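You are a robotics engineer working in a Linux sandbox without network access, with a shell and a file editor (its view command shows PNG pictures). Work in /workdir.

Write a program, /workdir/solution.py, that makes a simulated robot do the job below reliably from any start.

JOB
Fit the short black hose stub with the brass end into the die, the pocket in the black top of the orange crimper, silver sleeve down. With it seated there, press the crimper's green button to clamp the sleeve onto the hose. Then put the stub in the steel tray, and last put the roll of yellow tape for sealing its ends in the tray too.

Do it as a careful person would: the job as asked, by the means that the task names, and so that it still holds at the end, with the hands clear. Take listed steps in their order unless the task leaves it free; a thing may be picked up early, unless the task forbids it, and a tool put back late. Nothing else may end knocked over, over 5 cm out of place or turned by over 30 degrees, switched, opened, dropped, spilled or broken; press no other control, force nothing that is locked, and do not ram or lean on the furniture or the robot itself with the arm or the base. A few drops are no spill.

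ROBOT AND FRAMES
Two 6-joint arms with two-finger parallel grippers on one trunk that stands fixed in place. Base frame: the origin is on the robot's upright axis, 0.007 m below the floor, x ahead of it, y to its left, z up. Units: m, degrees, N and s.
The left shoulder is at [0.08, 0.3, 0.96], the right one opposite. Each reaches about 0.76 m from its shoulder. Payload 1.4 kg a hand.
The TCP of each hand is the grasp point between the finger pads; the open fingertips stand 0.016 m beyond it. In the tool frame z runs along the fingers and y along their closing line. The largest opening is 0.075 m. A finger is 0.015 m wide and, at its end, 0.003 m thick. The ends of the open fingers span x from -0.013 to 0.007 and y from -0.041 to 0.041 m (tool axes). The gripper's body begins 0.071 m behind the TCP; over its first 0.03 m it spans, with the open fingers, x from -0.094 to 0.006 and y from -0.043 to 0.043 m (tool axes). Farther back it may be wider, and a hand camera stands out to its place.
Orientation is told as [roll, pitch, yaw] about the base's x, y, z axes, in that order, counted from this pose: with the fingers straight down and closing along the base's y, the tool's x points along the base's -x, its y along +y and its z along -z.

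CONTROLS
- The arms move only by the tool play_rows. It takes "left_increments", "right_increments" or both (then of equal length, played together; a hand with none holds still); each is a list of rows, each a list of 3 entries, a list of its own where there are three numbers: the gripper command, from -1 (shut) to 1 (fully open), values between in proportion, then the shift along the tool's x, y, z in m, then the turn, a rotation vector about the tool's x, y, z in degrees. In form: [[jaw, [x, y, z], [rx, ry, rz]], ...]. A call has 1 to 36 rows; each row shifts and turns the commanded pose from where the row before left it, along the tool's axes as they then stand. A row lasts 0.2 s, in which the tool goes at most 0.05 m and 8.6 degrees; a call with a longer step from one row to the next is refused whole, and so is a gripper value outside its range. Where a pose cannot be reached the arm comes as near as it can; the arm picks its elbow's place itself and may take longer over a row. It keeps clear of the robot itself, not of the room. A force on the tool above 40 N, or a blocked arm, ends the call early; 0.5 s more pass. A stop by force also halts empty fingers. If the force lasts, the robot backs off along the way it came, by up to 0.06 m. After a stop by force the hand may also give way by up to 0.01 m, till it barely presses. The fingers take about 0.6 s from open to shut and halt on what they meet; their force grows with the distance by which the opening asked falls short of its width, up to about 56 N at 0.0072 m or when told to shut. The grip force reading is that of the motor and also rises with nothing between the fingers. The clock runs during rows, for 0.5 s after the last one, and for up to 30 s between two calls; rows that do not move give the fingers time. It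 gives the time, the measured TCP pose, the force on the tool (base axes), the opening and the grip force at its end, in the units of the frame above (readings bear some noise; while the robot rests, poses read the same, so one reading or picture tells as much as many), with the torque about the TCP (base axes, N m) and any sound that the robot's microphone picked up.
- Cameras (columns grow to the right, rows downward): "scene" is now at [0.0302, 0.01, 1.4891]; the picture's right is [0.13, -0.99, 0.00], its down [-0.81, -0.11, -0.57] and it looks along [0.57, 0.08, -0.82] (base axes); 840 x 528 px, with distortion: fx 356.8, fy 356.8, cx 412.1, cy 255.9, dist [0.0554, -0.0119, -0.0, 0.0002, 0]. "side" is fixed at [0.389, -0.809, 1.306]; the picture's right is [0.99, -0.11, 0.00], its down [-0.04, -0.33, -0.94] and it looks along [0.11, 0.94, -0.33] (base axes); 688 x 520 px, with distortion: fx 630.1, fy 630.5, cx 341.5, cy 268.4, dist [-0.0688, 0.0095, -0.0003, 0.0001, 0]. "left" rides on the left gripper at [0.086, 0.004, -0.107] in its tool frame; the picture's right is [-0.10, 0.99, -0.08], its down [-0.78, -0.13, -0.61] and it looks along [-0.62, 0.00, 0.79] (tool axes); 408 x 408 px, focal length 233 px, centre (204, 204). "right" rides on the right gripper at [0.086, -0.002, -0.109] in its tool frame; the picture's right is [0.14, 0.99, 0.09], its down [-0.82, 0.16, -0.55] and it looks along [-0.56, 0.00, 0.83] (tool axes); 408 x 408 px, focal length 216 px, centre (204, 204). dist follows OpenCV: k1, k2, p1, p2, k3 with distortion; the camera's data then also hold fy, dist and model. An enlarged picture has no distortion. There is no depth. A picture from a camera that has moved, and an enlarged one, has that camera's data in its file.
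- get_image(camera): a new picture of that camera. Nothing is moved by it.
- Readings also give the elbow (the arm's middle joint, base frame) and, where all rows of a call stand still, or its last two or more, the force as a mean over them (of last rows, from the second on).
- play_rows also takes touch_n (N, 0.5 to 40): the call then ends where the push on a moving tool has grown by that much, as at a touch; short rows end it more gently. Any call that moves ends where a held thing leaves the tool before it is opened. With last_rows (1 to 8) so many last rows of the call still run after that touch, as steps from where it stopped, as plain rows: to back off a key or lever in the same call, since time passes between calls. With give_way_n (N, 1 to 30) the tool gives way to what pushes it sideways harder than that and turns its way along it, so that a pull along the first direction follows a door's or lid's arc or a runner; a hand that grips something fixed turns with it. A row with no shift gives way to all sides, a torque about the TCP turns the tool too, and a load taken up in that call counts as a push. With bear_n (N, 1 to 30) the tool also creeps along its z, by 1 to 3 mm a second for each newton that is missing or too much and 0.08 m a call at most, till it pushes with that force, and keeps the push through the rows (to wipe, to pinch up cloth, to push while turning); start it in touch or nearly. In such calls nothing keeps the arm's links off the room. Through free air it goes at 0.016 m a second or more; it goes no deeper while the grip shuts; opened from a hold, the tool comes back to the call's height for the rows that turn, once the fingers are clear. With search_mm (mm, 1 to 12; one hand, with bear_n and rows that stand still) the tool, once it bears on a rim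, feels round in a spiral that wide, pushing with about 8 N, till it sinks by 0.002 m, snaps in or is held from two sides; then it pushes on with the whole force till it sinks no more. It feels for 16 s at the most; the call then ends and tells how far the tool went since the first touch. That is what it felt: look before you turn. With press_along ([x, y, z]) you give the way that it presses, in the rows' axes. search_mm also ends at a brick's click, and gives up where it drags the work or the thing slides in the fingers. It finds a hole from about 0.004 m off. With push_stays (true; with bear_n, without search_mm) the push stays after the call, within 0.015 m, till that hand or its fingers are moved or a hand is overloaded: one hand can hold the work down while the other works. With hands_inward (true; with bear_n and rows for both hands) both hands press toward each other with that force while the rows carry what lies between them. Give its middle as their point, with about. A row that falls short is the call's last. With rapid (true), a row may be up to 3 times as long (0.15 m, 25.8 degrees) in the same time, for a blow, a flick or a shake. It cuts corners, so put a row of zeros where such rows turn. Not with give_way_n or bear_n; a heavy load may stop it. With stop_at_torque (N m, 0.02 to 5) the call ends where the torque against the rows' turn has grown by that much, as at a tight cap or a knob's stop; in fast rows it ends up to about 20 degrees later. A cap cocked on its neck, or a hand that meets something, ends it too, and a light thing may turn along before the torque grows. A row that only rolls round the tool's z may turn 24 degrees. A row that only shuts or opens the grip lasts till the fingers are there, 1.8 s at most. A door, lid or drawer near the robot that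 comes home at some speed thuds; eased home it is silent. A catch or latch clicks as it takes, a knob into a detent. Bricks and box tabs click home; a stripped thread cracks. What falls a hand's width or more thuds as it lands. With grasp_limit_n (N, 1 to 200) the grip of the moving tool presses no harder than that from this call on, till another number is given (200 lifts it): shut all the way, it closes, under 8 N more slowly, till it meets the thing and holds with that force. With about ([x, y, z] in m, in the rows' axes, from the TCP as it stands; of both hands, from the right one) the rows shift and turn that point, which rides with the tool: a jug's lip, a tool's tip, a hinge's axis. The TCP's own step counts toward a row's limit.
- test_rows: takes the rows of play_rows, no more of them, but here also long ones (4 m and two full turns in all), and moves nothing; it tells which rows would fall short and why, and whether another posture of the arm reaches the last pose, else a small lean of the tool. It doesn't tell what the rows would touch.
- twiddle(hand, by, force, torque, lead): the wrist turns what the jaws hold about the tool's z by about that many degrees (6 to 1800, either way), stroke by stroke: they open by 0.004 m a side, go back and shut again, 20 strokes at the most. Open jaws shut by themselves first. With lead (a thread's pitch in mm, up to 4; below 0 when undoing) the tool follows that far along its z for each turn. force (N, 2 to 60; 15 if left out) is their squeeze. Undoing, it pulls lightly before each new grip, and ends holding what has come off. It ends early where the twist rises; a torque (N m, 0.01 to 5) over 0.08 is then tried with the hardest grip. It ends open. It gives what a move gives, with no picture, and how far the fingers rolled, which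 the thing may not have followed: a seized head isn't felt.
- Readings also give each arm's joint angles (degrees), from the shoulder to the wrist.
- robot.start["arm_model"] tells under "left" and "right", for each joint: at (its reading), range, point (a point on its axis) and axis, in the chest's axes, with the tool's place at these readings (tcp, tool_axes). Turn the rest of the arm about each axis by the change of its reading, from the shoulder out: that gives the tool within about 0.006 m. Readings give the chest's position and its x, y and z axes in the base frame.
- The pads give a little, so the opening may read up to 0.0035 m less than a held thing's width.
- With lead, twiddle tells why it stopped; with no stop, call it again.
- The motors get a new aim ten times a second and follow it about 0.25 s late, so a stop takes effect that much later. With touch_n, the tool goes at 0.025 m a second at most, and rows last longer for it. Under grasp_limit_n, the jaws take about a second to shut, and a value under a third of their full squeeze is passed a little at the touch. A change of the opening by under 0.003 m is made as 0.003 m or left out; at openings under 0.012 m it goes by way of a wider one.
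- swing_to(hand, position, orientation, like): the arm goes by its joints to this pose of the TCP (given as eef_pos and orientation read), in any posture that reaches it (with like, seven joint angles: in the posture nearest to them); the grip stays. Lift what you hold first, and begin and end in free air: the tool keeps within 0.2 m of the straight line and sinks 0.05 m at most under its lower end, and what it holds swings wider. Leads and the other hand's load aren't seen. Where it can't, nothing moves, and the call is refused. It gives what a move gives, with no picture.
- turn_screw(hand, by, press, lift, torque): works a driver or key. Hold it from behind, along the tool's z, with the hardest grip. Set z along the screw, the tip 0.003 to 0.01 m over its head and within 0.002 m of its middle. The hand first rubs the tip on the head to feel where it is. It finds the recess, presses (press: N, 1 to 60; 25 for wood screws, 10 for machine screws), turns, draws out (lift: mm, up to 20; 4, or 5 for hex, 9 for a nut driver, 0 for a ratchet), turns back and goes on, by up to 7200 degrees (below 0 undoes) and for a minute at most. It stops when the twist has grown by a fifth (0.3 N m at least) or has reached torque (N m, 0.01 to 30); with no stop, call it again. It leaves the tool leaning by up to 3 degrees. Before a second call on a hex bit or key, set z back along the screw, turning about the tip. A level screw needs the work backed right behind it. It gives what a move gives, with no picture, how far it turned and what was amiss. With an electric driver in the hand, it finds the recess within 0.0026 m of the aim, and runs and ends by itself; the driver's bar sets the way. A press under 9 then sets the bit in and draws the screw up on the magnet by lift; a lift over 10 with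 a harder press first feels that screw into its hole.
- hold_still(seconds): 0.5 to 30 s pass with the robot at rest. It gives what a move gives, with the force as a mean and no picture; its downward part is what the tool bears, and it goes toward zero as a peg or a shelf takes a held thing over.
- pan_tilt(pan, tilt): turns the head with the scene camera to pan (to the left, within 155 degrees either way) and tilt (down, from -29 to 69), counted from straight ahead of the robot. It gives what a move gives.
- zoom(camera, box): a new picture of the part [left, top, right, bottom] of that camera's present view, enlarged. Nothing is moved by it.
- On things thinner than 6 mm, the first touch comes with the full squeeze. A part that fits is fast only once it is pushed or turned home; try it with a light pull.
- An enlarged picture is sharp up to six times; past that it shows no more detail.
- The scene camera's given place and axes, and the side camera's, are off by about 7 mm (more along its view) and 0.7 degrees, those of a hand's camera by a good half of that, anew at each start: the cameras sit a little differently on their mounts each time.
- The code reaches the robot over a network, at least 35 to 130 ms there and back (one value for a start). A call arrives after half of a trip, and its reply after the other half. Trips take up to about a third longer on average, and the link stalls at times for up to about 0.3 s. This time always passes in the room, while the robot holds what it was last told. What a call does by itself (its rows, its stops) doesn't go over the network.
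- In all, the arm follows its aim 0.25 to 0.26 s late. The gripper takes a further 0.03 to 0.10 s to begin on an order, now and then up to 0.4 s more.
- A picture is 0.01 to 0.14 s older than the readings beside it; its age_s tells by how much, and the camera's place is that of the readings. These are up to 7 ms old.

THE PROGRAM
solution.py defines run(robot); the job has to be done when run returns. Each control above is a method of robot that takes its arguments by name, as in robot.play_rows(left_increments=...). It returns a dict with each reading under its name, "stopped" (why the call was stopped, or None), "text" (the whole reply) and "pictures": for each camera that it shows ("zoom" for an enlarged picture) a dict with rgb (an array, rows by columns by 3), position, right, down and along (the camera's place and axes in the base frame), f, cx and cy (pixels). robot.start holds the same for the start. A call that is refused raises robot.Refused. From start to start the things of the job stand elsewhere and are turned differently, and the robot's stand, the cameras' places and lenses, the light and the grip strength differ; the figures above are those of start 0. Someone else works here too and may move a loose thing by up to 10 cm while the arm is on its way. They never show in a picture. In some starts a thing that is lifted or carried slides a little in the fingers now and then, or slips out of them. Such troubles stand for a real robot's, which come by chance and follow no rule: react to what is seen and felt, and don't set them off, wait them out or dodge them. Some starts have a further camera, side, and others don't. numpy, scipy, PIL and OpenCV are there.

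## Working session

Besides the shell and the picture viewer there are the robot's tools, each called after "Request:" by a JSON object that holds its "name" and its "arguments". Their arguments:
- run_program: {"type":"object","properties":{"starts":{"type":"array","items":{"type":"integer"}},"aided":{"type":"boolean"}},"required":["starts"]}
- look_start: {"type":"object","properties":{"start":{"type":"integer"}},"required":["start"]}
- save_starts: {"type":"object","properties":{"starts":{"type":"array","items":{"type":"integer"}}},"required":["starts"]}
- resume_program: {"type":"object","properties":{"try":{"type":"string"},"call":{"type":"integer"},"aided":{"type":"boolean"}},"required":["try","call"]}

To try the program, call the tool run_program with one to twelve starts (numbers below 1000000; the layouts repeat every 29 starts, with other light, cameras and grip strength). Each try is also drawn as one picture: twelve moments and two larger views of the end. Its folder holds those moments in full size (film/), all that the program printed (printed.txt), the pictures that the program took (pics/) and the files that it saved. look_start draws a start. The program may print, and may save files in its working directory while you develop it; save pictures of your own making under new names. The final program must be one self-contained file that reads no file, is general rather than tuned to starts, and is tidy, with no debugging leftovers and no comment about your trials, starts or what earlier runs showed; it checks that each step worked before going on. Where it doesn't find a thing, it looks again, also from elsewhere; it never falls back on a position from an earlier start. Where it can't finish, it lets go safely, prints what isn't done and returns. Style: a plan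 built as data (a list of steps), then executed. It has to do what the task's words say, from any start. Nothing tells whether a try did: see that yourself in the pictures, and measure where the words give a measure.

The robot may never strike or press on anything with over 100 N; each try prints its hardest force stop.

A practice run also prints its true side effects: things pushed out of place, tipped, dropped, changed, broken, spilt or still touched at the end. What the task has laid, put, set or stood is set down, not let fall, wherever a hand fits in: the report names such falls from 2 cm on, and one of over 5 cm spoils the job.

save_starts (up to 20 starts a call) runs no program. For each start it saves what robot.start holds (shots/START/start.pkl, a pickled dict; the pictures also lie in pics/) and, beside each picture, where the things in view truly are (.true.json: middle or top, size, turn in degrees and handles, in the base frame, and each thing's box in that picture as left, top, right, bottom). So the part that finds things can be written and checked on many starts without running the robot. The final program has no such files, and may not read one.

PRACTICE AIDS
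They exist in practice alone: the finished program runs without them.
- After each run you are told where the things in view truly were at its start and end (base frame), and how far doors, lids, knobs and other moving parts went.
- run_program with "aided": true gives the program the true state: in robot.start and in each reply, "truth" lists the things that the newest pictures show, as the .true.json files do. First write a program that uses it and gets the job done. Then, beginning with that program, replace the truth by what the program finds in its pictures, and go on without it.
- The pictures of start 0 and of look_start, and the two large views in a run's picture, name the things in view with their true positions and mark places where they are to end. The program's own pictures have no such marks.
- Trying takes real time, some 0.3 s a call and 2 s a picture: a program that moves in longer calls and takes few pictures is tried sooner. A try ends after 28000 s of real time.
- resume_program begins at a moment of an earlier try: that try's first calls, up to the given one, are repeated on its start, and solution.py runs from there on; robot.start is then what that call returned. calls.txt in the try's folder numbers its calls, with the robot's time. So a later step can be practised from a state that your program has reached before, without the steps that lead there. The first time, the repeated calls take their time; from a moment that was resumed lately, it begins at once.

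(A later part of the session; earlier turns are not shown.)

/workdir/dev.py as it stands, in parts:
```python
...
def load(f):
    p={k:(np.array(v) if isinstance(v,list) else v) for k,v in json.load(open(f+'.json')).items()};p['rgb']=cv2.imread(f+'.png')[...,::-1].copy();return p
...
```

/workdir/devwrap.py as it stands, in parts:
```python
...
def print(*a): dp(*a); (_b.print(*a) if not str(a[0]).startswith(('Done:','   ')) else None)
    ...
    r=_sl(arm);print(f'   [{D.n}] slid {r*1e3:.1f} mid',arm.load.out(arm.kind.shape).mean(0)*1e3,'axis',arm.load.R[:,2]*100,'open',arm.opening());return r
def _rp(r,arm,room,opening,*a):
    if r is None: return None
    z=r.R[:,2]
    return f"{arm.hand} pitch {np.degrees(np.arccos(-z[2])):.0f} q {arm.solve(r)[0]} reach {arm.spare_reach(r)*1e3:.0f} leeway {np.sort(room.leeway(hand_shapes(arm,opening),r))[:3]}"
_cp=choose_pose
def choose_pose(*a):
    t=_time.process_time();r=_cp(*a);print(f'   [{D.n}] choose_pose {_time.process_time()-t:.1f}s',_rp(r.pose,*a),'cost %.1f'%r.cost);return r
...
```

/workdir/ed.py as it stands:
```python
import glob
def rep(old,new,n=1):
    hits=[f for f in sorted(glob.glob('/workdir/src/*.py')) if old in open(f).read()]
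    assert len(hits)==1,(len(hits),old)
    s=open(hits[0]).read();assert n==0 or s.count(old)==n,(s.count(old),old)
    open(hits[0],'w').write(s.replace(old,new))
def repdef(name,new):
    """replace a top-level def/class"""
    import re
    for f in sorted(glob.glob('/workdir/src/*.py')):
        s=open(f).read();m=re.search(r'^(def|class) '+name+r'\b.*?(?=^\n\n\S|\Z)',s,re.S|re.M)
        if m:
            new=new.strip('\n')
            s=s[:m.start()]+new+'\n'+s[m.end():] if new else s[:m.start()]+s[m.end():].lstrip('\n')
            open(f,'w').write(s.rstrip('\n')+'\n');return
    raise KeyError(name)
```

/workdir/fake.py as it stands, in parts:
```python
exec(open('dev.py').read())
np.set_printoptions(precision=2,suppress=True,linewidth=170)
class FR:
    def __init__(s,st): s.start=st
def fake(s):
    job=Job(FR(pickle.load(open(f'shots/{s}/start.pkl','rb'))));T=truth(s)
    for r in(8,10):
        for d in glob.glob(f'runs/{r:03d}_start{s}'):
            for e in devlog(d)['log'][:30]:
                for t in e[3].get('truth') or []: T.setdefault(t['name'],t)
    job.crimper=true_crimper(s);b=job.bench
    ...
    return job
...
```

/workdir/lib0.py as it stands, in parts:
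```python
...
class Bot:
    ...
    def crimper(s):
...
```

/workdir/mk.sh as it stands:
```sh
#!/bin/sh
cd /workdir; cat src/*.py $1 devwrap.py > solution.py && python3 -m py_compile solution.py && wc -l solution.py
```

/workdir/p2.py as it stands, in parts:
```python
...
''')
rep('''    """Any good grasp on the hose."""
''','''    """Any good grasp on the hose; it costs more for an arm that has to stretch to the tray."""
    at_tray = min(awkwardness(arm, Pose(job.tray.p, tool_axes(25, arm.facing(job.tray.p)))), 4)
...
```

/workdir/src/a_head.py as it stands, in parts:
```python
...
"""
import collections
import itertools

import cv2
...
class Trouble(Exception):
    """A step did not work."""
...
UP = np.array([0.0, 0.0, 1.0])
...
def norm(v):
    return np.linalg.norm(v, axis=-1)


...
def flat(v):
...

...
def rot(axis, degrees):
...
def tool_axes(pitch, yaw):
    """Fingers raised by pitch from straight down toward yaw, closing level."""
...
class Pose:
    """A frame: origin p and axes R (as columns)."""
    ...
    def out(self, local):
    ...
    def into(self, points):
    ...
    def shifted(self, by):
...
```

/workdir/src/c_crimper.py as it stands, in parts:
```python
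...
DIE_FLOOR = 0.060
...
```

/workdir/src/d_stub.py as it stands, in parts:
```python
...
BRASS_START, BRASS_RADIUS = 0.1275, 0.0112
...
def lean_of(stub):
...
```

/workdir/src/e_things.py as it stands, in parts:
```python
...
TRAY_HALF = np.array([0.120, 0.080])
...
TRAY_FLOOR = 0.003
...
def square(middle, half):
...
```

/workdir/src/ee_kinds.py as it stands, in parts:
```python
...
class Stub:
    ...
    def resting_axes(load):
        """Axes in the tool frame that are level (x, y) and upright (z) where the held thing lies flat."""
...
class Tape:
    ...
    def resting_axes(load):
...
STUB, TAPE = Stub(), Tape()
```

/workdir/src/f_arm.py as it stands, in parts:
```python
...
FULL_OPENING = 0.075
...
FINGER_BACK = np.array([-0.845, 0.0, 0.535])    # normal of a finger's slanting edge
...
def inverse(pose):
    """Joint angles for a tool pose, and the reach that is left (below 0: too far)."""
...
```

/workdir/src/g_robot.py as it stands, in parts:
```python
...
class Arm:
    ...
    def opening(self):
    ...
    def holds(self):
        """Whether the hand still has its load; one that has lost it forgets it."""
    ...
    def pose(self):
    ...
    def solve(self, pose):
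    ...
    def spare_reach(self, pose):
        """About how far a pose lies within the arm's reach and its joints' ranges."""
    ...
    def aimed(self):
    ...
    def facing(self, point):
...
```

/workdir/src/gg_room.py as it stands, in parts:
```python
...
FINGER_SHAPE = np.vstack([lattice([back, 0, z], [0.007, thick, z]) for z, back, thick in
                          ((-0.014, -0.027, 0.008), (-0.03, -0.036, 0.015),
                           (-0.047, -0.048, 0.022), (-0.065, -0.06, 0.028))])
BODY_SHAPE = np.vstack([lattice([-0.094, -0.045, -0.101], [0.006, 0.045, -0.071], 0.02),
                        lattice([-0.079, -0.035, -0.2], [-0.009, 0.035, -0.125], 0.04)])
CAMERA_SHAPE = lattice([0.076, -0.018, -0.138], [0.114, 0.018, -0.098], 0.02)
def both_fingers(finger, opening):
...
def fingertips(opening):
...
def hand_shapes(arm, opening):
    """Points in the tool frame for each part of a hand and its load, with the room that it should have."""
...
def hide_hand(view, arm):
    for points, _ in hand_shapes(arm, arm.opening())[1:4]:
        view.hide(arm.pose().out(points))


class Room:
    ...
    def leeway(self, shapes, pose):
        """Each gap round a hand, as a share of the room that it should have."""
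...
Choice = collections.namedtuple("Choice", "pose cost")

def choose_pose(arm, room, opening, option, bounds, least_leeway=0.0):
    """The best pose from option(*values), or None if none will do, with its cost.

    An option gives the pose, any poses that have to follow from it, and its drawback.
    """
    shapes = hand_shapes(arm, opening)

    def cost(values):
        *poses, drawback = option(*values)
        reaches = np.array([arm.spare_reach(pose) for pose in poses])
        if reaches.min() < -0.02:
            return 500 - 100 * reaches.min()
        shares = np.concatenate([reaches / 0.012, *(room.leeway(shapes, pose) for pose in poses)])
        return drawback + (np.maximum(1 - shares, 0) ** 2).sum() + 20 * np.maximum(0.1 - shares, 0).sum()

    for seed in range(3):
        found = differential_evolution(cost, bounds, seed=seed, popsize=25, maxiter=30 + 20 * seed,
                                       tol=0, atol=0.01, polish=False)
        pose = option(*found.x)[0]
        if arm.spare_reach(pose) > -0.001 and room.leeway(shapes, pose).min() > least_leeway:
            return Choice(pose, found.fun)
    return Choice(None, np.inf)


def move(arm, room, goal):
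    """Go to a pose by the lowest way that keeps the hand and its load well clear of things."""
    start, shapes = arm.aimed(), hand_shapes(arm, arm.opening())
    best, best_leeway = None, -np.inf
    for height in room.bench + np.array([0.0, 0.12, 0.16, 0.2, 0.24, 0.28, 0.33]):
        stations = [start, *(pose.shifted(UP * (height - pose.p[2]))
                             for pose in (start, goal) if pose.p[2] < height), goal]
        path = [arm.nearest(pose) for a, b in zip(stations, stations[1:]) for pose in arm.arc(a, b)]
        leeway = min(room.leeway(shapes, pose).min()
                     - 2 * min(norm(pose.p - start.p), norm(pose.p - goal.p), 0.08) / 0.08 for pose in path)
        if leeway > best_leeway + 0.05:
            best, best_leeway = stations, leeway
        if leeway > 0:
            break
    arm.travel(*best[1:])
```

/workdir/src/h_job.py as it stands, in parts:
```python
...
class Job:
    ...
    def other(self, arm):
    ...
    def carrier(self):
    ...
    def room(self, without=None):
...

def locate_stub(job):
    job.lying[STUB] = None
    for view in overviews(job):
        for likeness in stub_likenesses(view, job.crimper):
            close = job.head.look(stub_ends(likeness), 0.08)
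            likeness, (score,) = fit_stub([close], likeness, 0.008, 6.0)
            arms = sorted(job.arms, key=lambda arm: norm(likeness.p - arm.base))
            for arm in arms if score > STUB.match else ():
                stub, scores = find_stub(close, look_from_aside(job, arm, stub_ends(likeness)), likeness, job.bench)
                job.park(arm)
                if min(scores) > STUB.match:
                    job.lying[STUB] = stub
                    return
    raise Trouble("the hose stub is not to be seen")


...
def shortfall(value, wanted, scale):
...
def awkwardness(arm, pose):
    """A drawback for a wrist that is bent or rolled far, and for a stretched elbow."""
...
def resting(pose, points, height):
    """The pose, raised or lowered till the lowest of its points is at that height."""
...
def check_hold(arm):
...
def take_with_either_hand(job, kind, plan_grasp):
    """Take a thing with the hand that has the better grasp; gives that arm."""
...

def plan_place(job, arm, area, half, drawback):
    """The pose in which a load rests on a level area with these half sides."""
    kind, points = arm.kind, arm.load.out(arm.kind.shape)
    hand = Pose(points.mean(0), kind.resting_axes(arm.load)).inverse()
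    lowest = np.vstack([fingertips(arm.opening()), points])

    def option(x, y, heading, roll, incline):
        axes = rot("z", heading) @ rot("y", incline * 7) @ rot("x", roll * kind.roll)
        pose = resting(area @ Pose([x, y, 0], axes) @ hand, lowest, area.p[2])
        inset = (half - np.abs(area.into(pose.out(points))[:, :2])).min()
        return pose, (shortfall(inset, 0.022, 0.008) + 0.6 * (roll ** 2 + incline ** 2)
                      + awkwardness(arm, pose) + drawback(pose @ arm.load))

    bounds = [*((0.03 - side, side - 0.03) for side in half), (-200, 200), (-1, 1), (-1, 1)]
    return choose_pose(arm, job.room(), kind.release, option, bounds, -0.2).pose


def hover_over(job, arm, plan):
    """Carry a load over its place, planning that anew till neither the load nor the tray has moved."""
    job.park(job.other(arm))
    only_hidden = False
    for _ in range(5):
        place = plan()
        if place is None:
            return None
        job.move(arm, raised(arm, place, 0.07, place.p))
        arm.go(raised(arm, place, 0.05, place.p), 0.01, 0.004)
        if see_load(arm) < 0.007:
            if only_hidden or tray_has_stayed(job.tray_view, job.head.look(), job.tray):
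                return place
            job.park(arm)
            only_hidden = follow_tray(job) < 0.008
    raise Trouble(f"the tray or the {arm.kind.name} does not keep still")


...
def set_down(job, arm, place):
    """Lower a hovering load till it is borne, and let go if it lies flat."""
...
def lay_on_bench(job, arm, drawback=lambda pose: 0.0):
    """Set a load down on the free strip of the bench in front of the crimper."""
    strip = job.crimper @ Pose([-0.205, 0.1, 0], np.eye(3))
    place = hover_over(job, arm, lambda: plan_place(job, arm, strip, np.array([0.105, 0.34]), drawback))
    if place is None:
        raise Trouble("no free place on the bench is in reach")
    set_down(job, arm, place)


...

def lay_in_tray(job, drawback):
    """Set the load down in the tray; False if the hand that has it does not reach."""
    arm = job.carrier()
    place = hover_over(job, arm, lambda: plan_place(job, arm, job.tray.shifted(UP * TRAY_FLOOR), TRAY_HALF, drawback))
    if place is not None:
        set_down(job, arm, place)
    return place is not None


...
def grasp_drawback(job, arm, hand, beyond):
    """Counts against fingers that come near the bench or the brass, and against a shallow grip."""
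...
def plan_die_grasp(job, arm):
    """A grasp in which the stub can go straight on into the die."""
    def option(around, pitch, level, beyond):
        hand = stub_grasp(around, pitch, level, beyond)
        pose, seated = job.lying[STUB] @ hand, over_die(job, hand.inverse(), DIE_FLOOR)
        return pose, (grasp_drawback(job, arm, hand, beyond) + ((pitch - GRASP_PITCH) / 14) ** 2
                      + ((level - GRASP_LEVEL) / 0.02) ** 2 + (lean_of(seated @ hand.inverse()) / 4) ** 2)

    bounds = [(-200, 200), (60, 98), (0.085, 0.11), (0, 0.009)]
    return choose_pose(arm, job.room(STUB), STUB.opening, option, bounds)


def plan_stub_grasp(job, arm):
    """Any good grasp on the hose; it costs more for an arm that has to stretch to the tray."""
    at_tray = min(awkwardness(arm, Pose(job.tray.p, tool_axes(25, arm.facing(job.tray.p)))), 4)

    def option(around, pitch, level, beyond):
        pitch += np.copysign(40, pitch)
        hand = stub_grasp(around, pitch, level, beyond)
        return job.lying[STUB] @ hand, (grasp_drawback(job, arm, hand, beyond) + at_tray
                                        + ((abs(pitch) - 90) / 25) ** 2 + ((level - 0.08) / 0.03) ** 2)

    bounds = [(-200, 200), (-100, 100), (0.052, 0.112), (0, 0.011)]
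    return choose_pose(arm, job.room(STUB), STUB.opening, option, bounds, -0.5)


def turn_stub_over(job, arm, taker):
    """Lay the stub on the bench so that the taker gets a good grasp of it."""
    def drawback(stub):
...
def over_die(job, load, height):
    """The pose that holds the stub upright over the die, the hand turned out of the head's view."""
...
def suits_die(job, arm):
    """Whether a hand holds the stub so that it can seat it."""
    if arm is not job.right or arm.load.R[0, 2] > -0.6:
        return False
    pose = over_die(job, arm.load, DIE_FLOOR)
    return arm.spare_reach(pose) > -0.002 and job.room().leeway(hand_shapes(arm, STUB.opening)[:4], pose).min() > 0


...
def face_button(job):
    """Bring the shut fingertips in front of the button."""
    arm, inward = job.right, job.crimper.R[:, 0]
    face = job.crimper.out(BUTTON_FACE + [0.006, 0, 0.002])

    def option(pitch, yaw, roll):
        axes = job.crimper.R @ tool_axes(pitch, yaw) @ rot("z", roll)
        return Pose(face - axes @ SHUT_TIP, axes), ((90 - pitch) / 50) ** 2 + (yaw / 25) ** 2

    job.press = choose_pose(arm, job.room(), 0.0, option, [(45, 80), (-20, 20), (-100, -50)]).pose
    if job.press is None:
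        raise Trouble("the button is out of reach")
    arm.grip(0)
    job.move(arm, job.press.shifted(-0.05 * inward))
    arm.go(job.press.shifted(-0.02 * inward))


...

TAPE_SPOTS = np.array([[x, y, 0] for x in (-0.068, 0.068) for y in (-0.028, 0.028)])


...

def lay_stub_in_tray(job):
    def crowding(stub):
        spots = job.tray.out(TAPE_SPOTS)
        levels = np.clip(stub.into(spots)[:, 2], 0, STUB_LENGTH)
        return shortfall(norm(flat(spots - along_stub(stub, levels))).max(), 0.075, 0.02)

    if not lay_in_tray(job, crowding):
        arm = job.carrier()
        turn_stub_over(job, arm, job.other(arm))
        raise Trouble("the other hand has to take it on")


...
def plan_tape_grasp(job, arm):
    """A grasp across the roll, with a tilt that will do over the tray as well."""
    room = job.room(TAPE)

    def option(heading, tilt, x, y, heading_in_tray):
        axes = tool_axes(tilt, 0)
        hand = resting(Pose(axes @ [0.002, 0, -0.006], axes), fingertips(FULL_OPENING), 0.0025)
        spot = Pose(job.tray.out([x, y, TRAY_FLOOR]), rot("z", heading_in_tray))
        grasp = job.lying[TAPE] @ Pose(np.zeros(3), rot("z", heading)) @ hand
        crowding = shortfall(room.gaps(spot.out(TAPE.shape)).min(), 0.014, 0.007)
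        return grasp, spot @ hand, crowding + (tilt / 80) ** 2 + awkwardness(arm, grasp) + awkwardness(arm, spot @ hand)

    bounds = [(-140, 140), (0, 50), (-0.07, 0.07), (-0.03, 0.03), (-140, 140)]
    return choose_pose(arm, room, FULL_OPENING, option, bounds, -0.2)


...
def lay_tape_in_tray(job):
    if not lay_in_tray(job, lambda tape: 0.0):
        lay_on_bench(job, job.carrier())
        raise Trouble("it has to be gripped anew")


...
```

```bash
cd /workdir && nproc && cat > t6.py <<'E'
exec(open('fake.py').read())
from multiprocessing import Pool
def desc(job,arm,c,room):
    if c.pose is None: return 'None'
    L=c.pose.inverse()@job.lying[STUB];h=L.inverse();a=L.R[:,2];t=-L.p[0]/a[0]
    return f"p{np.degrees(np.arccos(-h.R[2,2])):.0f} lev{t*1e3:.0f} bey{(L.p+a*t)[2]*1e3:.1f} brass{L.out(UP*BRASS_START)@FINGER_BACK*1e3-18:.0f} lee{room.leeway(hand_shapes(arm,.046),c.pose).min():.2f} q2 {arm.solve(c.pose)[0][2]:.0f} c{c.cost:.1f}"
def f(s):
    job=fake(s);job.lying[STUB]=Pose(job.holder.p+UP*.006,np.eye(3))
    c=plan_die_grasp(job,job.right);L=c.pose.inverse()@job.lying[STUB];P=over_die(job,L,DIE_FLOOR)
    o=f'{s:2} '+desc(job,job.right,c,job.room(STUB))+f' lean{lean_of(P@L):.0f}'
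    job.lying[STUB]=Pose(job.crimper.out([0,.006,.06]),np.eye(3))
    for arm in job.arms: o+=f' | {arm.hand[0]} '+desc(job,arm,plan_stub_grasp(job,arm),job.room(STUB))
    return o
with Pool(4) as p: print('\n'.join(p.map(f,range(19))))
E
OMP_NUM_THREADS=1 python3 t6.py
```

```text
2
 0 p75 lev92 bey1.0 brass7 lee0.54 q2 137 c0.4 lean0 | l None | r p81 lev80 bey0.4 brass18 lee0.80 q2 80 c4.2
 1 p75 lev92 bey1.0 brass7 lee0.54 q2 127 c0.4 lean0 | l p85 lev76 bey1.6 brass24 lee0.30 q2 47 c0.9 | r p81 lev81 bey0.2 brass17 lee0.78 q2 60 c4.2
 2 p84 lev100 bey4.3 brass6 lee0.10 q2 125 c2.6 lean4 | l None | r p94 lev79 bey4.5 brass27 lee0.17 q2 32 c6.8
 3 p75 lev91 bey1.0 brass7 lee0.53 q2 129 c0.4 lean0 | l p92 lev62 bey10.9 brass45 lee-0.11 q2 22 c12.7 | r p81 lev81 bey0.3 brass18 lee0.81 q2 62 c3.5
 4 p75 lev92 bey1.0 brass7 lee0.51 q2 133 c0.4 lean0 | l p88 lev75 bey2.5 brass27 lee0.11 q2 41 c1.5 | r p80 lev82 bey0.4 brass15 lee0.81 q2 76 c4.3
 5 p75 lev92 bey1.0 brass7 lee0.52 q2 134 c0.4 lean0 | l None | r p81 lev80 bey0.4 brass18 lee0.78 q2 75 c4.2
 6 p75 lev92 bey0.9 brass7 lee0.53 q2 129 c0.4 lean0 | l p90 lev73 bey6.9 brass31 lee0.10 q2 30 c3.8 | r p81 lev81 bey0.3 brass17 lee0.77 q2 64 c4.2
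 7 p75 lev92 bey1.0 brass7 lee0.52 q2 146 c0.4 lean0 | l None | r p81 lev81 bey0.3 brass18 lee0.79 q2 95 c0.2
 8 p75 lev92 bey1.0 brass7 lee0.53 q2 133 c0.4 lean0 | l p88 lev75 bey4.7 brass28 lee0.10 q2 35 c2.5 | r p81 lev81 bey0.4 brass17 lee0.79 q2 71 c4.2
 9 p75 lev92 bey1.0 brass7 lee0.52 q2 132 c0.4 lean0 | l p86 lev76 bey1.8 brass25 lee0.24 q2 45 c1.0 | r p81 lev82 bey0.3 brass16 lee0.80 q2 70 c4.2
10 p77 lev93 bey1.0 brass7 lee0.38 q2 122 c0.5 lean0 | l None | r p86 lev78 bey0.9 brass23 lee0.53 q2 49 c4.4
11 p75 lev92 bey1.1 brass7 lee0.52 q2 135 c0.4 lean0 | l p78 lev83 bey0.4 brass14 lee0.80 q2 55 c0.4 | r p80 lev82 bey0.3 brass16 lee0.78 q2 79 c4.3
12 p75 lev92 bey1.1 brass7 lee0.53 q2 132 c0.4 lean0 | l p90 lev70 bey7.8 brass35 lee0.10 q2 22 c5.3 | r p80 lev83 bey0.3 brass15 lee0.80 q2 76 c4.3
13 p75 lev92 bey0.8 brass7 lee0.52 q2 125 c0.4 lean0 | l p90 lev72 bey8.3 brass34 lee0.10 q2 27 c5.0 | r p82 lev80 bey0.3 brass18 lee0.78 q2 53 c4.2
14 p75 lev92 bey0.9 brass7 lee0.52 q2 133 c0.4 lean0 | l None | r p82 lev80 bey0.3 brass18 lee0.77 q2 73 c4.2
15 p75 lev92 bey0.9 brass7 lee0.51 q2 137 c0.4 lean0 | l None | r p81 lev81 bey0.4 brass17 lee0.79 q2 80 c4.2
16 p75 lev91 bey1.0 brass7 lee0.53 q2 127 c0.4 lean0 | l p90 lev74 bey4.8 brass30 lee0.10 q2 35 c2.6 | r p80 lev82 bey0.3 brass15 lee0.81 q2 65 c4.3
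17 p75 lev91 bey1.0 brass7 lee0.52 q2 144 c0.4 lean0 | l p90 lev68 bey10.2 brass37 lee0.10 q2 22 c6.7 | r p81 lev81 bey0.3 brass17 lee0.78 q2 92 c2.8
18 p75 lev91 bey0.9 brass7 lee0.52 q2 128 c0.4 lean0 | l p79 lev84 bey0.5 brass14 lee0.74 q2 51 c0.4 | r p80 lev82 bey0.2 brass15 lee0.81 q2 66 c4.3
```

```bash
cd /workdir && cat > p3.py <<'E'
from ed import *
repdef('hand_shapes','''
def hand_shapes(opening, load=None):
    """Points in the tool frame for each part of a hand and for its load, with the room that each should have."""
    shapes = [(fingertips(opening), 0.008), (both_fingers(FINGER_SHAPE, opening), 0.014),
              (BODY_SHAPE, 0.02), (CAMERA_SHAPE, 0.024)]
    return shapes if load is None else [*shapes, (load, 0.014)]
''')
rep("hand_shapes(arm, arm.opening())[1:4]","hand_shapes(arm.opening())[1:]")
rep("def choose_pose(arm, room, opening, option,","def choose_pose(arm, room, shapes, option,")
rep('''    shapes = hand_shapes(arm, opening)

    def cost''','''    def cost''')
rep("        return drawback + (np.maximum(1 - shares, 0) ** 2).sum() + 20 * np.maximum(0.1 - shares, 0).sum()",
"""        lack = np.maximum(1 - shares, 0)
        return drawback + (lack ** 2 + 4 * np.minimum(lack, 1) ** 4 + 20 * np.maximum(lack - 1, 0)).sum()""")
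rep('''    start, shapes = arm.aimed(), hand_shapes(arm, arm.opening())
''','''    start = arm.aimed()
    shapes = hand_shapes(arm.opening(), arm.load.out(arm.kind.shape) if arm.holds() else None)
''')
repdef('plan_place','''
def plan_place(job, arm, kind, load, area, half, drawback):
    """A hand's pose in which its load rests on a level area with these half sides."""
    points = load.out(kind.shape)
    hand = Pose(points.mean(0), kind.resting_axes(load)).inverse()
    lowest = np.vstack([fingertips(kind.width), points])

    def option(x, y, heading, roll, incline):
        axes = rot("z", heading) @ rot("y", incline * 7) @ rot("x", roll * kind.roll)
        pose = resting(area @ Pose([x, y, 0], axes) @ hand, lowest, area.p[2])
        inset = (half - np.abs(area.into(pose.out(points))[:, :2])).min()
        return pose, (shortfall(inset, 0.022, 0.008) + 0.6 * (roll ** 2 + incline ** 2)
                      + awkwardness(arm, pose) + drawback(pose @ load))

    bounds = [*((0.03 - side, side - 0.03) for side in half), (-200, 200), (-1, 1), (-1, 1)]
    return choose_pose(arm, job.room(kind), hand_shapes(kind.release, points), option, bounds, -0.2)


def plan_tray_place(job, arm, kind, load):
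    def crowding(thing):
        """Counts against leaving no corner of the tray free."""
        spots = job.tray.out(square(0, np.array([0.068, 0.028, 0])))
        return shortfall(norm(flat(spots[:, None] - thing.out(kind.shape))).min(1).max(), 0.063, 0.02)

    return plan_place(job, arm, kind, load, job.tray.shifted(UP * TRAY_FLOOR), TRAY_HALF, crowding)
''')
rep('''        place = plan()
''','''        place = plan(job, arm, arm.kind, arm.load).pose
''')
rep('''    for _ in range(5):
        place = plan(''','''    for _ in range(5):
        check_hold(arm)
        place = plan(''')
rep('''    place = hover_over(job, arm, lambda: plan_place(job, arm, strip, np.array([0.105, 0.34]), drawback))
''','''    plan = functools.partial(plan_place, area=strip, half=np.array([0.105, 0.34]), drawback=drawback)
    place = hover_over(job, arm, plan)
''')
rep("import collections\n","import collections\nimport functools\n")
repdef('lay_in_tray','''
def lay_in_tray(job):
    """Set the load down in the tray; False if the hand that has it does not reach."""
    arm = job.carrier()
    if arm is None:
        raise Trouble("it slipped out of the fingers")
    place = hover_over(job, arm, plan_tray_place)
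    if place is not None:
        set_down(job, arm, place)
    return place is not None
''')
rep("choose_pose(arm, job.room(STUB), STUB.opening,","choose_pose(arm, job.room(STUB), hand_shapes(STUB.opening),",2)
rep("hand_shapes(arm, STUB.opening)[:4]","hand_shapes(STUB.opening)")
rep("choose_pose(arm, job.room(), 0.0,","choose_pose(arm, job.room(), hand_shapes(0.0),")
rep("choose_pose(arm, room, FULL_OPENING,","choose_pose(arm, room, hand_shapes(FULL_OPENING),")
rep('''    """Any good grasp on the hose; it costs more for an arm that has to stretch to the tray."""
    at_tray = min(awkwardness(arm, Pose(job.tray.p, tool_axes(25, arm.facing(job.tray.p)))), 4)

''','''    """Any good grasp on the hose."""
''')
rep("(grasp_drawback(job, arm, hand, beyond) + at_tray\n","(grasp_drawback(job, arm, hand, beyond)\n")
rep('''TAPE_SPOTS = np.array([[x, y, 0] for x in (-0.068, 0.068) for y in (-0.028, 0.028)])
''','''def plan_tray_grasp(job, arm):
    """A grasp of the stub, with the cost of laying it in the tray on top."""
    grasp = plan_stub_grasp(job, arm)
    if grasp.pose is None:
        return grasp
    place = plan_tray_place(job, arm, STUB, grasp.pose.inverse() @ job.lying[STUB])
    return Choice(grasp.pose, grasp.cost + min(place.cost, 40))
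''')
rep('''            locate_stub(job)
        take_with_either_hand(job, STUB, plan_stub_grasp)
''','''            locate_stub(job)
        take_with_either_hand(job, STUB, plan_tray_grasp)
''')
repdef('lay_stub_in_tray','''
def lay_stub_in_tray(job):
    if not lay_in_tray(job):
        arm = job.carrier()
        turn_stub_over(job, arm, job.other(arm))
        raise Trouble("the other hand has to take it on")
''')
rep("if not lay_in_tray(job, lambda tape: 0.0):","if not lay_in_tray(job):")
E
python3 p3.py && sed -i 's/def _rp(r,arm,room,opening,\*a)/def _rp(r,arm,room,shapes,*a)/; s/hand_shapes(arm,opening)/shapes/' devwrap.py && ./mk.sh && sed -i 's/hand_shapes(arm,.046)/hand_shapes(.046)/' t6.py && python3 - <<'E'
s=open('/workdir/t6.py').read()
s=s.replace("""    for arm in job.arms: o+=f' | {arm.hand[0]} '+desc(job,arm,plan_stub_grasp(job,arm),job.room(STUB))
""","""    for arm in job.arms:
        g=plan_stub_grasp(job,arm);o+=f' | {arm.hand[0]} '+desc(job,arm,g,job.room(STUB))
        if g.pose:
            L=g.pose.inverse()@job.lying[STUB];c=plan_tray_place(job,arm,STUB,L)
            o+=f' T c{c.cost:.1f}'+(f' lee{job.room(STUB).leeway(hand_shapes(.034,L.out(STUB.shape)),c.pose).min():.2f} q2 {arm.solve(c.pose)[0][2]:.0f}' if c.pose else '')
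""").replace('Pool(4)','Pool(2)')
open('/workdir/t6.py','w').write(s)
E
OMP_NUM_THREADS=1 python3 t6.py
```

```text
1995 solution.py
 0 p73 lev91 bey1.3 brass7 lee0.67 q2 136 c0.5 lean0 | l None | r p81 lev81 bey0.3 brass17 lee0.83 q2 79 c0.2 T c0.2 lee0.97 q2 51
 1 p74 lev91 bey1.5 brass7 lee0.67 q2 126 c0.5 lean0 | l p83 lev73 bey2.7 brass26 lee0.53 q2 43 c1.2 T c0.1 lee0.99 q2 95 | r p80 lev82 bey0.1 brass16 lee0.83 q2 59 c0.2 T c0.3 lee0.95 q2 51
 2 p80 lev99 bey4.7 brass6 lee0.41 q2 123 c3.9 lean6 | l None | r p92 lev75 bey7.4 brass31 lee0.48 q2 33 c3.6 T c3.6 lee0.61 q2 66
 3 p73 lev91 bey1.5 brass7 lee0.68 q2 128 c0.5 lean0 | l p92 lev68 bey11.0 brass39 lee-0.11 q2 19 c18.5 T c0.1 lee1.32 q2 73 | r p81 lev81 bey0.3 brass17 lee0.84 q2 61 c0.2 T c0.2 lee1.01 q2 55
 4 p74 lev91 bey1.3 brass7 lee0.66 q2 132 c0.5 lean0 | l p86 lev73 bey4.7 brass28 lee0.45 q2 36 c2.3 T c0.1 lee1.22 q2 73 | r p80 lev82 bey0.3 brass16 lee0.82 q2 76 c0.3 T c0.3 lee0.96 q2 51
 5 p74 lev91 bey1.4 brass7 lee0.66 q2 133 c0.5 lean0 | l None | r p80 lev82 bey0.3 brass16 lee0.83 q2 74 c0.2 T c0.2 lee1.29 q2 56
 6 p74 lev91 bey1.4 brass7 lee0.67 q2 128 c0.5 lean0 | l p90 lev72 bey9.9 brass34 lee0.29 q2 32 c5.9 T c0.1 lee1.27 q2 81 | r p80 lev82 bey0.3 brass16 lee0.83 q2 63 c0.2 T c1.5 lee0.49 q2 42
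 7 p74 lev91 bey1.4 brass7 lee0.67 q2 144 c0.5 lean0 | l None | r p81 lev81 bey0.5 brass17 lee0.84 q2 94 c0.2 T c0.2 lee1.27 q2 71
 8 p74 lev91 bey1.4 brass7 lee0.67 q2 132 c0.5 lean0 | l p87 lev74 bey7.4 brass30 lee0.34 q2 34 c4.0 T c0.1 lee1.17 q2 89 | r p81 lev82 bey0.3 brass16 lee0.82 q2 71 c0.2 T c0.2 lee1.03 q2 52
 9 p73 lev91 bey1.3 brass7 lee0.67 q2 130 c0.5 lean0 | l p84 lev72 bey3.1 brass27 lee0.52 q2 41 c1.5 T c0.2 lee1.29 q2 80 | r p80 lev82 bey0.4 brass16 lee0.82 q2 70 c0.2 T c1.2 lee0.66 q2 44
10 p76 lev93 bey2.0 brass6 lee0.57 q2 121 c0.7 lean1 | l None | r p84 lev76 bey1.6 brass23 lee0.66 q2 47 c0.4 T c0.4 lee0.86 q2 50
11 p74 lev92 bey1.4 brass7 lee0.66 q2 134 c0.5 lean0 | l p78 lev84 bey0.5 brass13 lee0.82 q2 55 c0.4 T c0.3 lee0.94 q2 86 | r p80 lev83 bey0.3 brass15 lee0.84 q2 78 c0.3 T c1.5 lee0.51 q2 41
12 p74 lev91 bey1.4 brass7 lee0.66 q2 131 c0.5 lean0 | l p90 lev68 bey11.0 brass38 lee0.24 q2 29 c8.1 T c0.2 lee1.25 q2 73 | r p80 lev83 bey0.3 brass15 lee0.82 q2 76 c0.3 T c2.8 lee0.36 q2 46
13 p73 lev91 bey1.3 brass7 lee0.67 q2 124 c0.5 lean0 | l p90 lev70 bey11.0 brass36 lee0.22 q2 31 c7.6 T c0.1 lee1.38 q2 68 | r p82 lev80 bey0.3 brass18 lee0.81 q2 52 c0.2 T c0.6 lee0.75 q2 49
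14 p73 lev91 bey1.3 brass7 lee0.66 q2 132 c0.5 lean0 | l None | r p81 lev81 bey0.3 brass17 lee0.82 q2 72 c0.2 T c0.2 lee1.01 q2 52
15 p74 lev91 bey1.4 brass7 lee0.66 q2 136 c0.5 lean0 | l None | r p80 lev82 bey0.3 brass16 lee0.84 q2 79 c0.2 T c0.2 lee1.27 q2 54
16 p74 lev91 bey1.4 brass7 lee0.67 q2 126 c0.5 lean0 | l p89 lev71 bey7.6 brass33 lee0.35 q2 34 c4.1 T c0.1 lee1.27 q2 75 | r p80 lev82 bey0.4 brass16 lee0.84 q2 65 c0.3 T c1.6 lee0.63 q2 41
17 p74 lev91 bey1.2 brass7 lee0.67 q2 142 c0.5 lean0 | l p90 lev66 bey11.0 brass40 lee0.09 q2 27 c10.9 T c0.2 lee1.43 q2 71 | r p81 lev81 bey0.2 brass17 lee0.82 q2 91 c0.2 T c0.2 lee1.28 q2 62
18 p74 lev91 bey1.4 brass7 lee0.66 q2 126 c0.5 lean0 | l p79 lev85 bey0.5 brass13 lee0.79 q2 50 c0.4 T c0.1 lee1.16 q2 105 | r p80 lev83 bey0.3 brass15 lee0.83 q2 66 c0.3 T c0.3 lee1.01 q2 51
```

```bash
cd /workdir && cat > p4.py <<'E'
from ed import *
rep('''    for seed in range(3):
        found = differential_evolution(cost, bounds, seed=seed, popsize=25, maxiter=30 + 20 * seed,
                                       tol=0, atol=0.01, polish=False)
        pose = option(*found.x)[0]
        if arm.spare_reach(pose) > -0.001 and room.leeway(shapes, pose).min() > least_leeway:
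            return Choice(pose, found.fun)
    return Choice(None, np.inf)
''','''    best = Choice(None, np.inf)
    for seed in range(3):
        found = differential_evolution(cost, bounds, seed=seed, popsize=25, maxiter=30 + 10 * seed,
                                       tol=0, atol=0.01, polish=False)
        pose = option(*found.x)[0]
        if found.fun < best.cost and arm.spare_reach(pose) > -0.001 and room.leeway(shapes, pose).min() > least_leeway:
            best = Choice(pose, found.fun)
        if best.cost < 1:
            break
    return best
''')
E
python3 p4.py && ./mk.sh && cat > sh.sh <<'E'
#!/bin/sh
# compact view of a dev log: sh.sh DIR [from-pattern]
sed -n "/${2:-find the tray}/,\$p" $1/dev.txt | cut -c1-165 | awk '!s[$1 $2 $4]++ || /^Done|^Could|choose/' | grep -v 'find_tray\|find_tape\|likenesses' | awk '/fit_(stub|tape)/{k=$1; if(k==p)next; p=k} {print}' | sed 's/  */ /g'
E
chmod +x sh.sh
```

```text
1998 solution.py
```

Request:
{"name": "run_program", "arguments": {"starts": [2,1], "aided": true}}

```text
start 2: the program ran to its end; ended at 241 s after 171 calls; force stops 0; side effects: none; picture: runs/019_start2/film.png
truly, at the start (base frame, m): hydraulic hose stub middle [0.58, -0.174, 0.959], turned -86.0 degrees; crimp button middle [0.736, -0.315, 0.914], slid to -0.0 (shut 0.0, open 0.004); parts tray middle [0.579, 0.058, 0.895], turned -151.0 degrees; electrical tape roll middle [0.54, 0.239, 0.887], turned 54.0 degrees; wheel spacer middle [0.751, 0.287, 0.886], turned 134.0 degrees; crimper jaw middle [0.828, -0.239, 0.957], slid to 0.0 (shut 0.0, open 0.018); drill chuck middle [0.686, 0.485, 1.169], turned to 0.0 degrees (shut 0.0, open 360.0)
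truly, at the end (base frame, m): hydraulic hose stub middle [0.538, 0.039, 0.893], turned -102.0 degrees; crimp button middle [0.736, -0.315, 0.914], slid to -0.0 (shut 0.0, open 0.004); parts tray middle [0.579, 0.059, 0.895], turned -151.0 degrees; electrical tape roll middle [0.601, 0.097, 0.891], turned 33.0 degrees; drill press switch middle [0.624, 0.478, 1.348], turned to -0.0 degrees (shut 0.0, open 90.0); drill chuck middle [0.686, 0.485, 1.169], turned to 0.0 degrees (shut 0.0, open 360.0)
truly, parts that move: crimp button slides from 0 (shut) to 4 (open) mm: -0 at the start, -0 to 4 on the way, -0 at the end; crimper jaw slides from 0 (shut) to 18 (open) mm: 0 at the start, 0 to 14.1 on the way, 0.7 at the end; drill chuck turns from 0 (shut) to 360 (open) degrees: 0 at the start, 0 to 0 on the way, 0 at the end; drill press switch turns from 0 (shut) to 90 (open) degrees: -0 at the start, -0 to -0 on the way, -0 at the end; drill quill slides from 0 (shut) to 85 (open) mm: -0 at the start, -0 to -0 on the way, -0 at the end; drill feed lever turns from 0 (shut) to 85 (open) degrees: -0 at the start, -0 to -0 on the way, -0 at the end
calls 171 time 239.8

start 1: the program ran to its end; ended at 218 s after 152 calls; force stops 0; side effects: none; picture: runs/019_start1/film.png
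truly, at the start (base frame, m): hydraulic hose stub middle [0.462, -0.014, 0.97], turned -87.0 degrees; crimp button middle [0.616, -0.15, 0.925], slid to -0.0 (shut 0.0, open 0.004); parts tray middle [0.448, 0.183, 0.906], turned -109.0 degrees; electrical tape roll middle [0.484, 0.388, 0.898], turned -62.0 degrees; wheel spacer middle [0.618, 0.459, 0.897], turned 145.0 degrees; rusty brake rotor middle [0.602, -0.51, 0.907], turned 93.0 degrees
truly, at the end (base frame, m): hydraulic hose stub middle [0.462, 0.173, 0.905], turned -158.0 degrees; crimp button middle [0.616, -0.15, 0.925], slid to -0.0 (shut 0.0, open 0.004); parts tray middle [0.448, 0.183, 0.906], turned -109.0 degrees; electrical tape roll middle [0.403, 0.142, 0.902], turned -95.0 degrees; drill chuck middle [0.572, 0.649, 1.181], turned to 0.0 degrees (shut 0.0, open 360.0); drill press switch middle [0.51, 0.643, 1.359], turned to -0.0 degrees (shut 0.0, open 90.0); drill quill middle [0.572, 0.649, 1.304], slid to -0.0 (shut 0.0, open 0.085); rusty brake rotor middle [0.602, -0.51, 0.907], turned 93.0 degrees; wheel spacer middle [0.618, 0.459, 0.897], turned 145.0 degrees
truly, parts that move: crimp button slides from 0 (shut) to 4 (open) mm: -0 at the start, -0 to 4 on the way, -0 at the end; drill chuck turns from 0 (shut) to 360 (open) degrees: 0 at the start, 0 to 0 on the way, 0 at the end; drill press switch turns from 0 (shut) to 90 (open) degrees: -0 at the start, -0 to -0 on the way, -0 at the end; drill quill slides from 0 (shut) to 85 (open) mm: -0 at the start, -0 to -0 on the way, -0 at the end; drill feed lever turns from 0 (shut) to 85 (open) degrees: -0 at the start, -0 to -0 on the way, -0 at the end; crimper jaw slides from 0 (shut) to 18 (open) mm: 0 at the start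, 0 to 13.6 on the way, 0.6 at the end
calls 152 time 216.8
```

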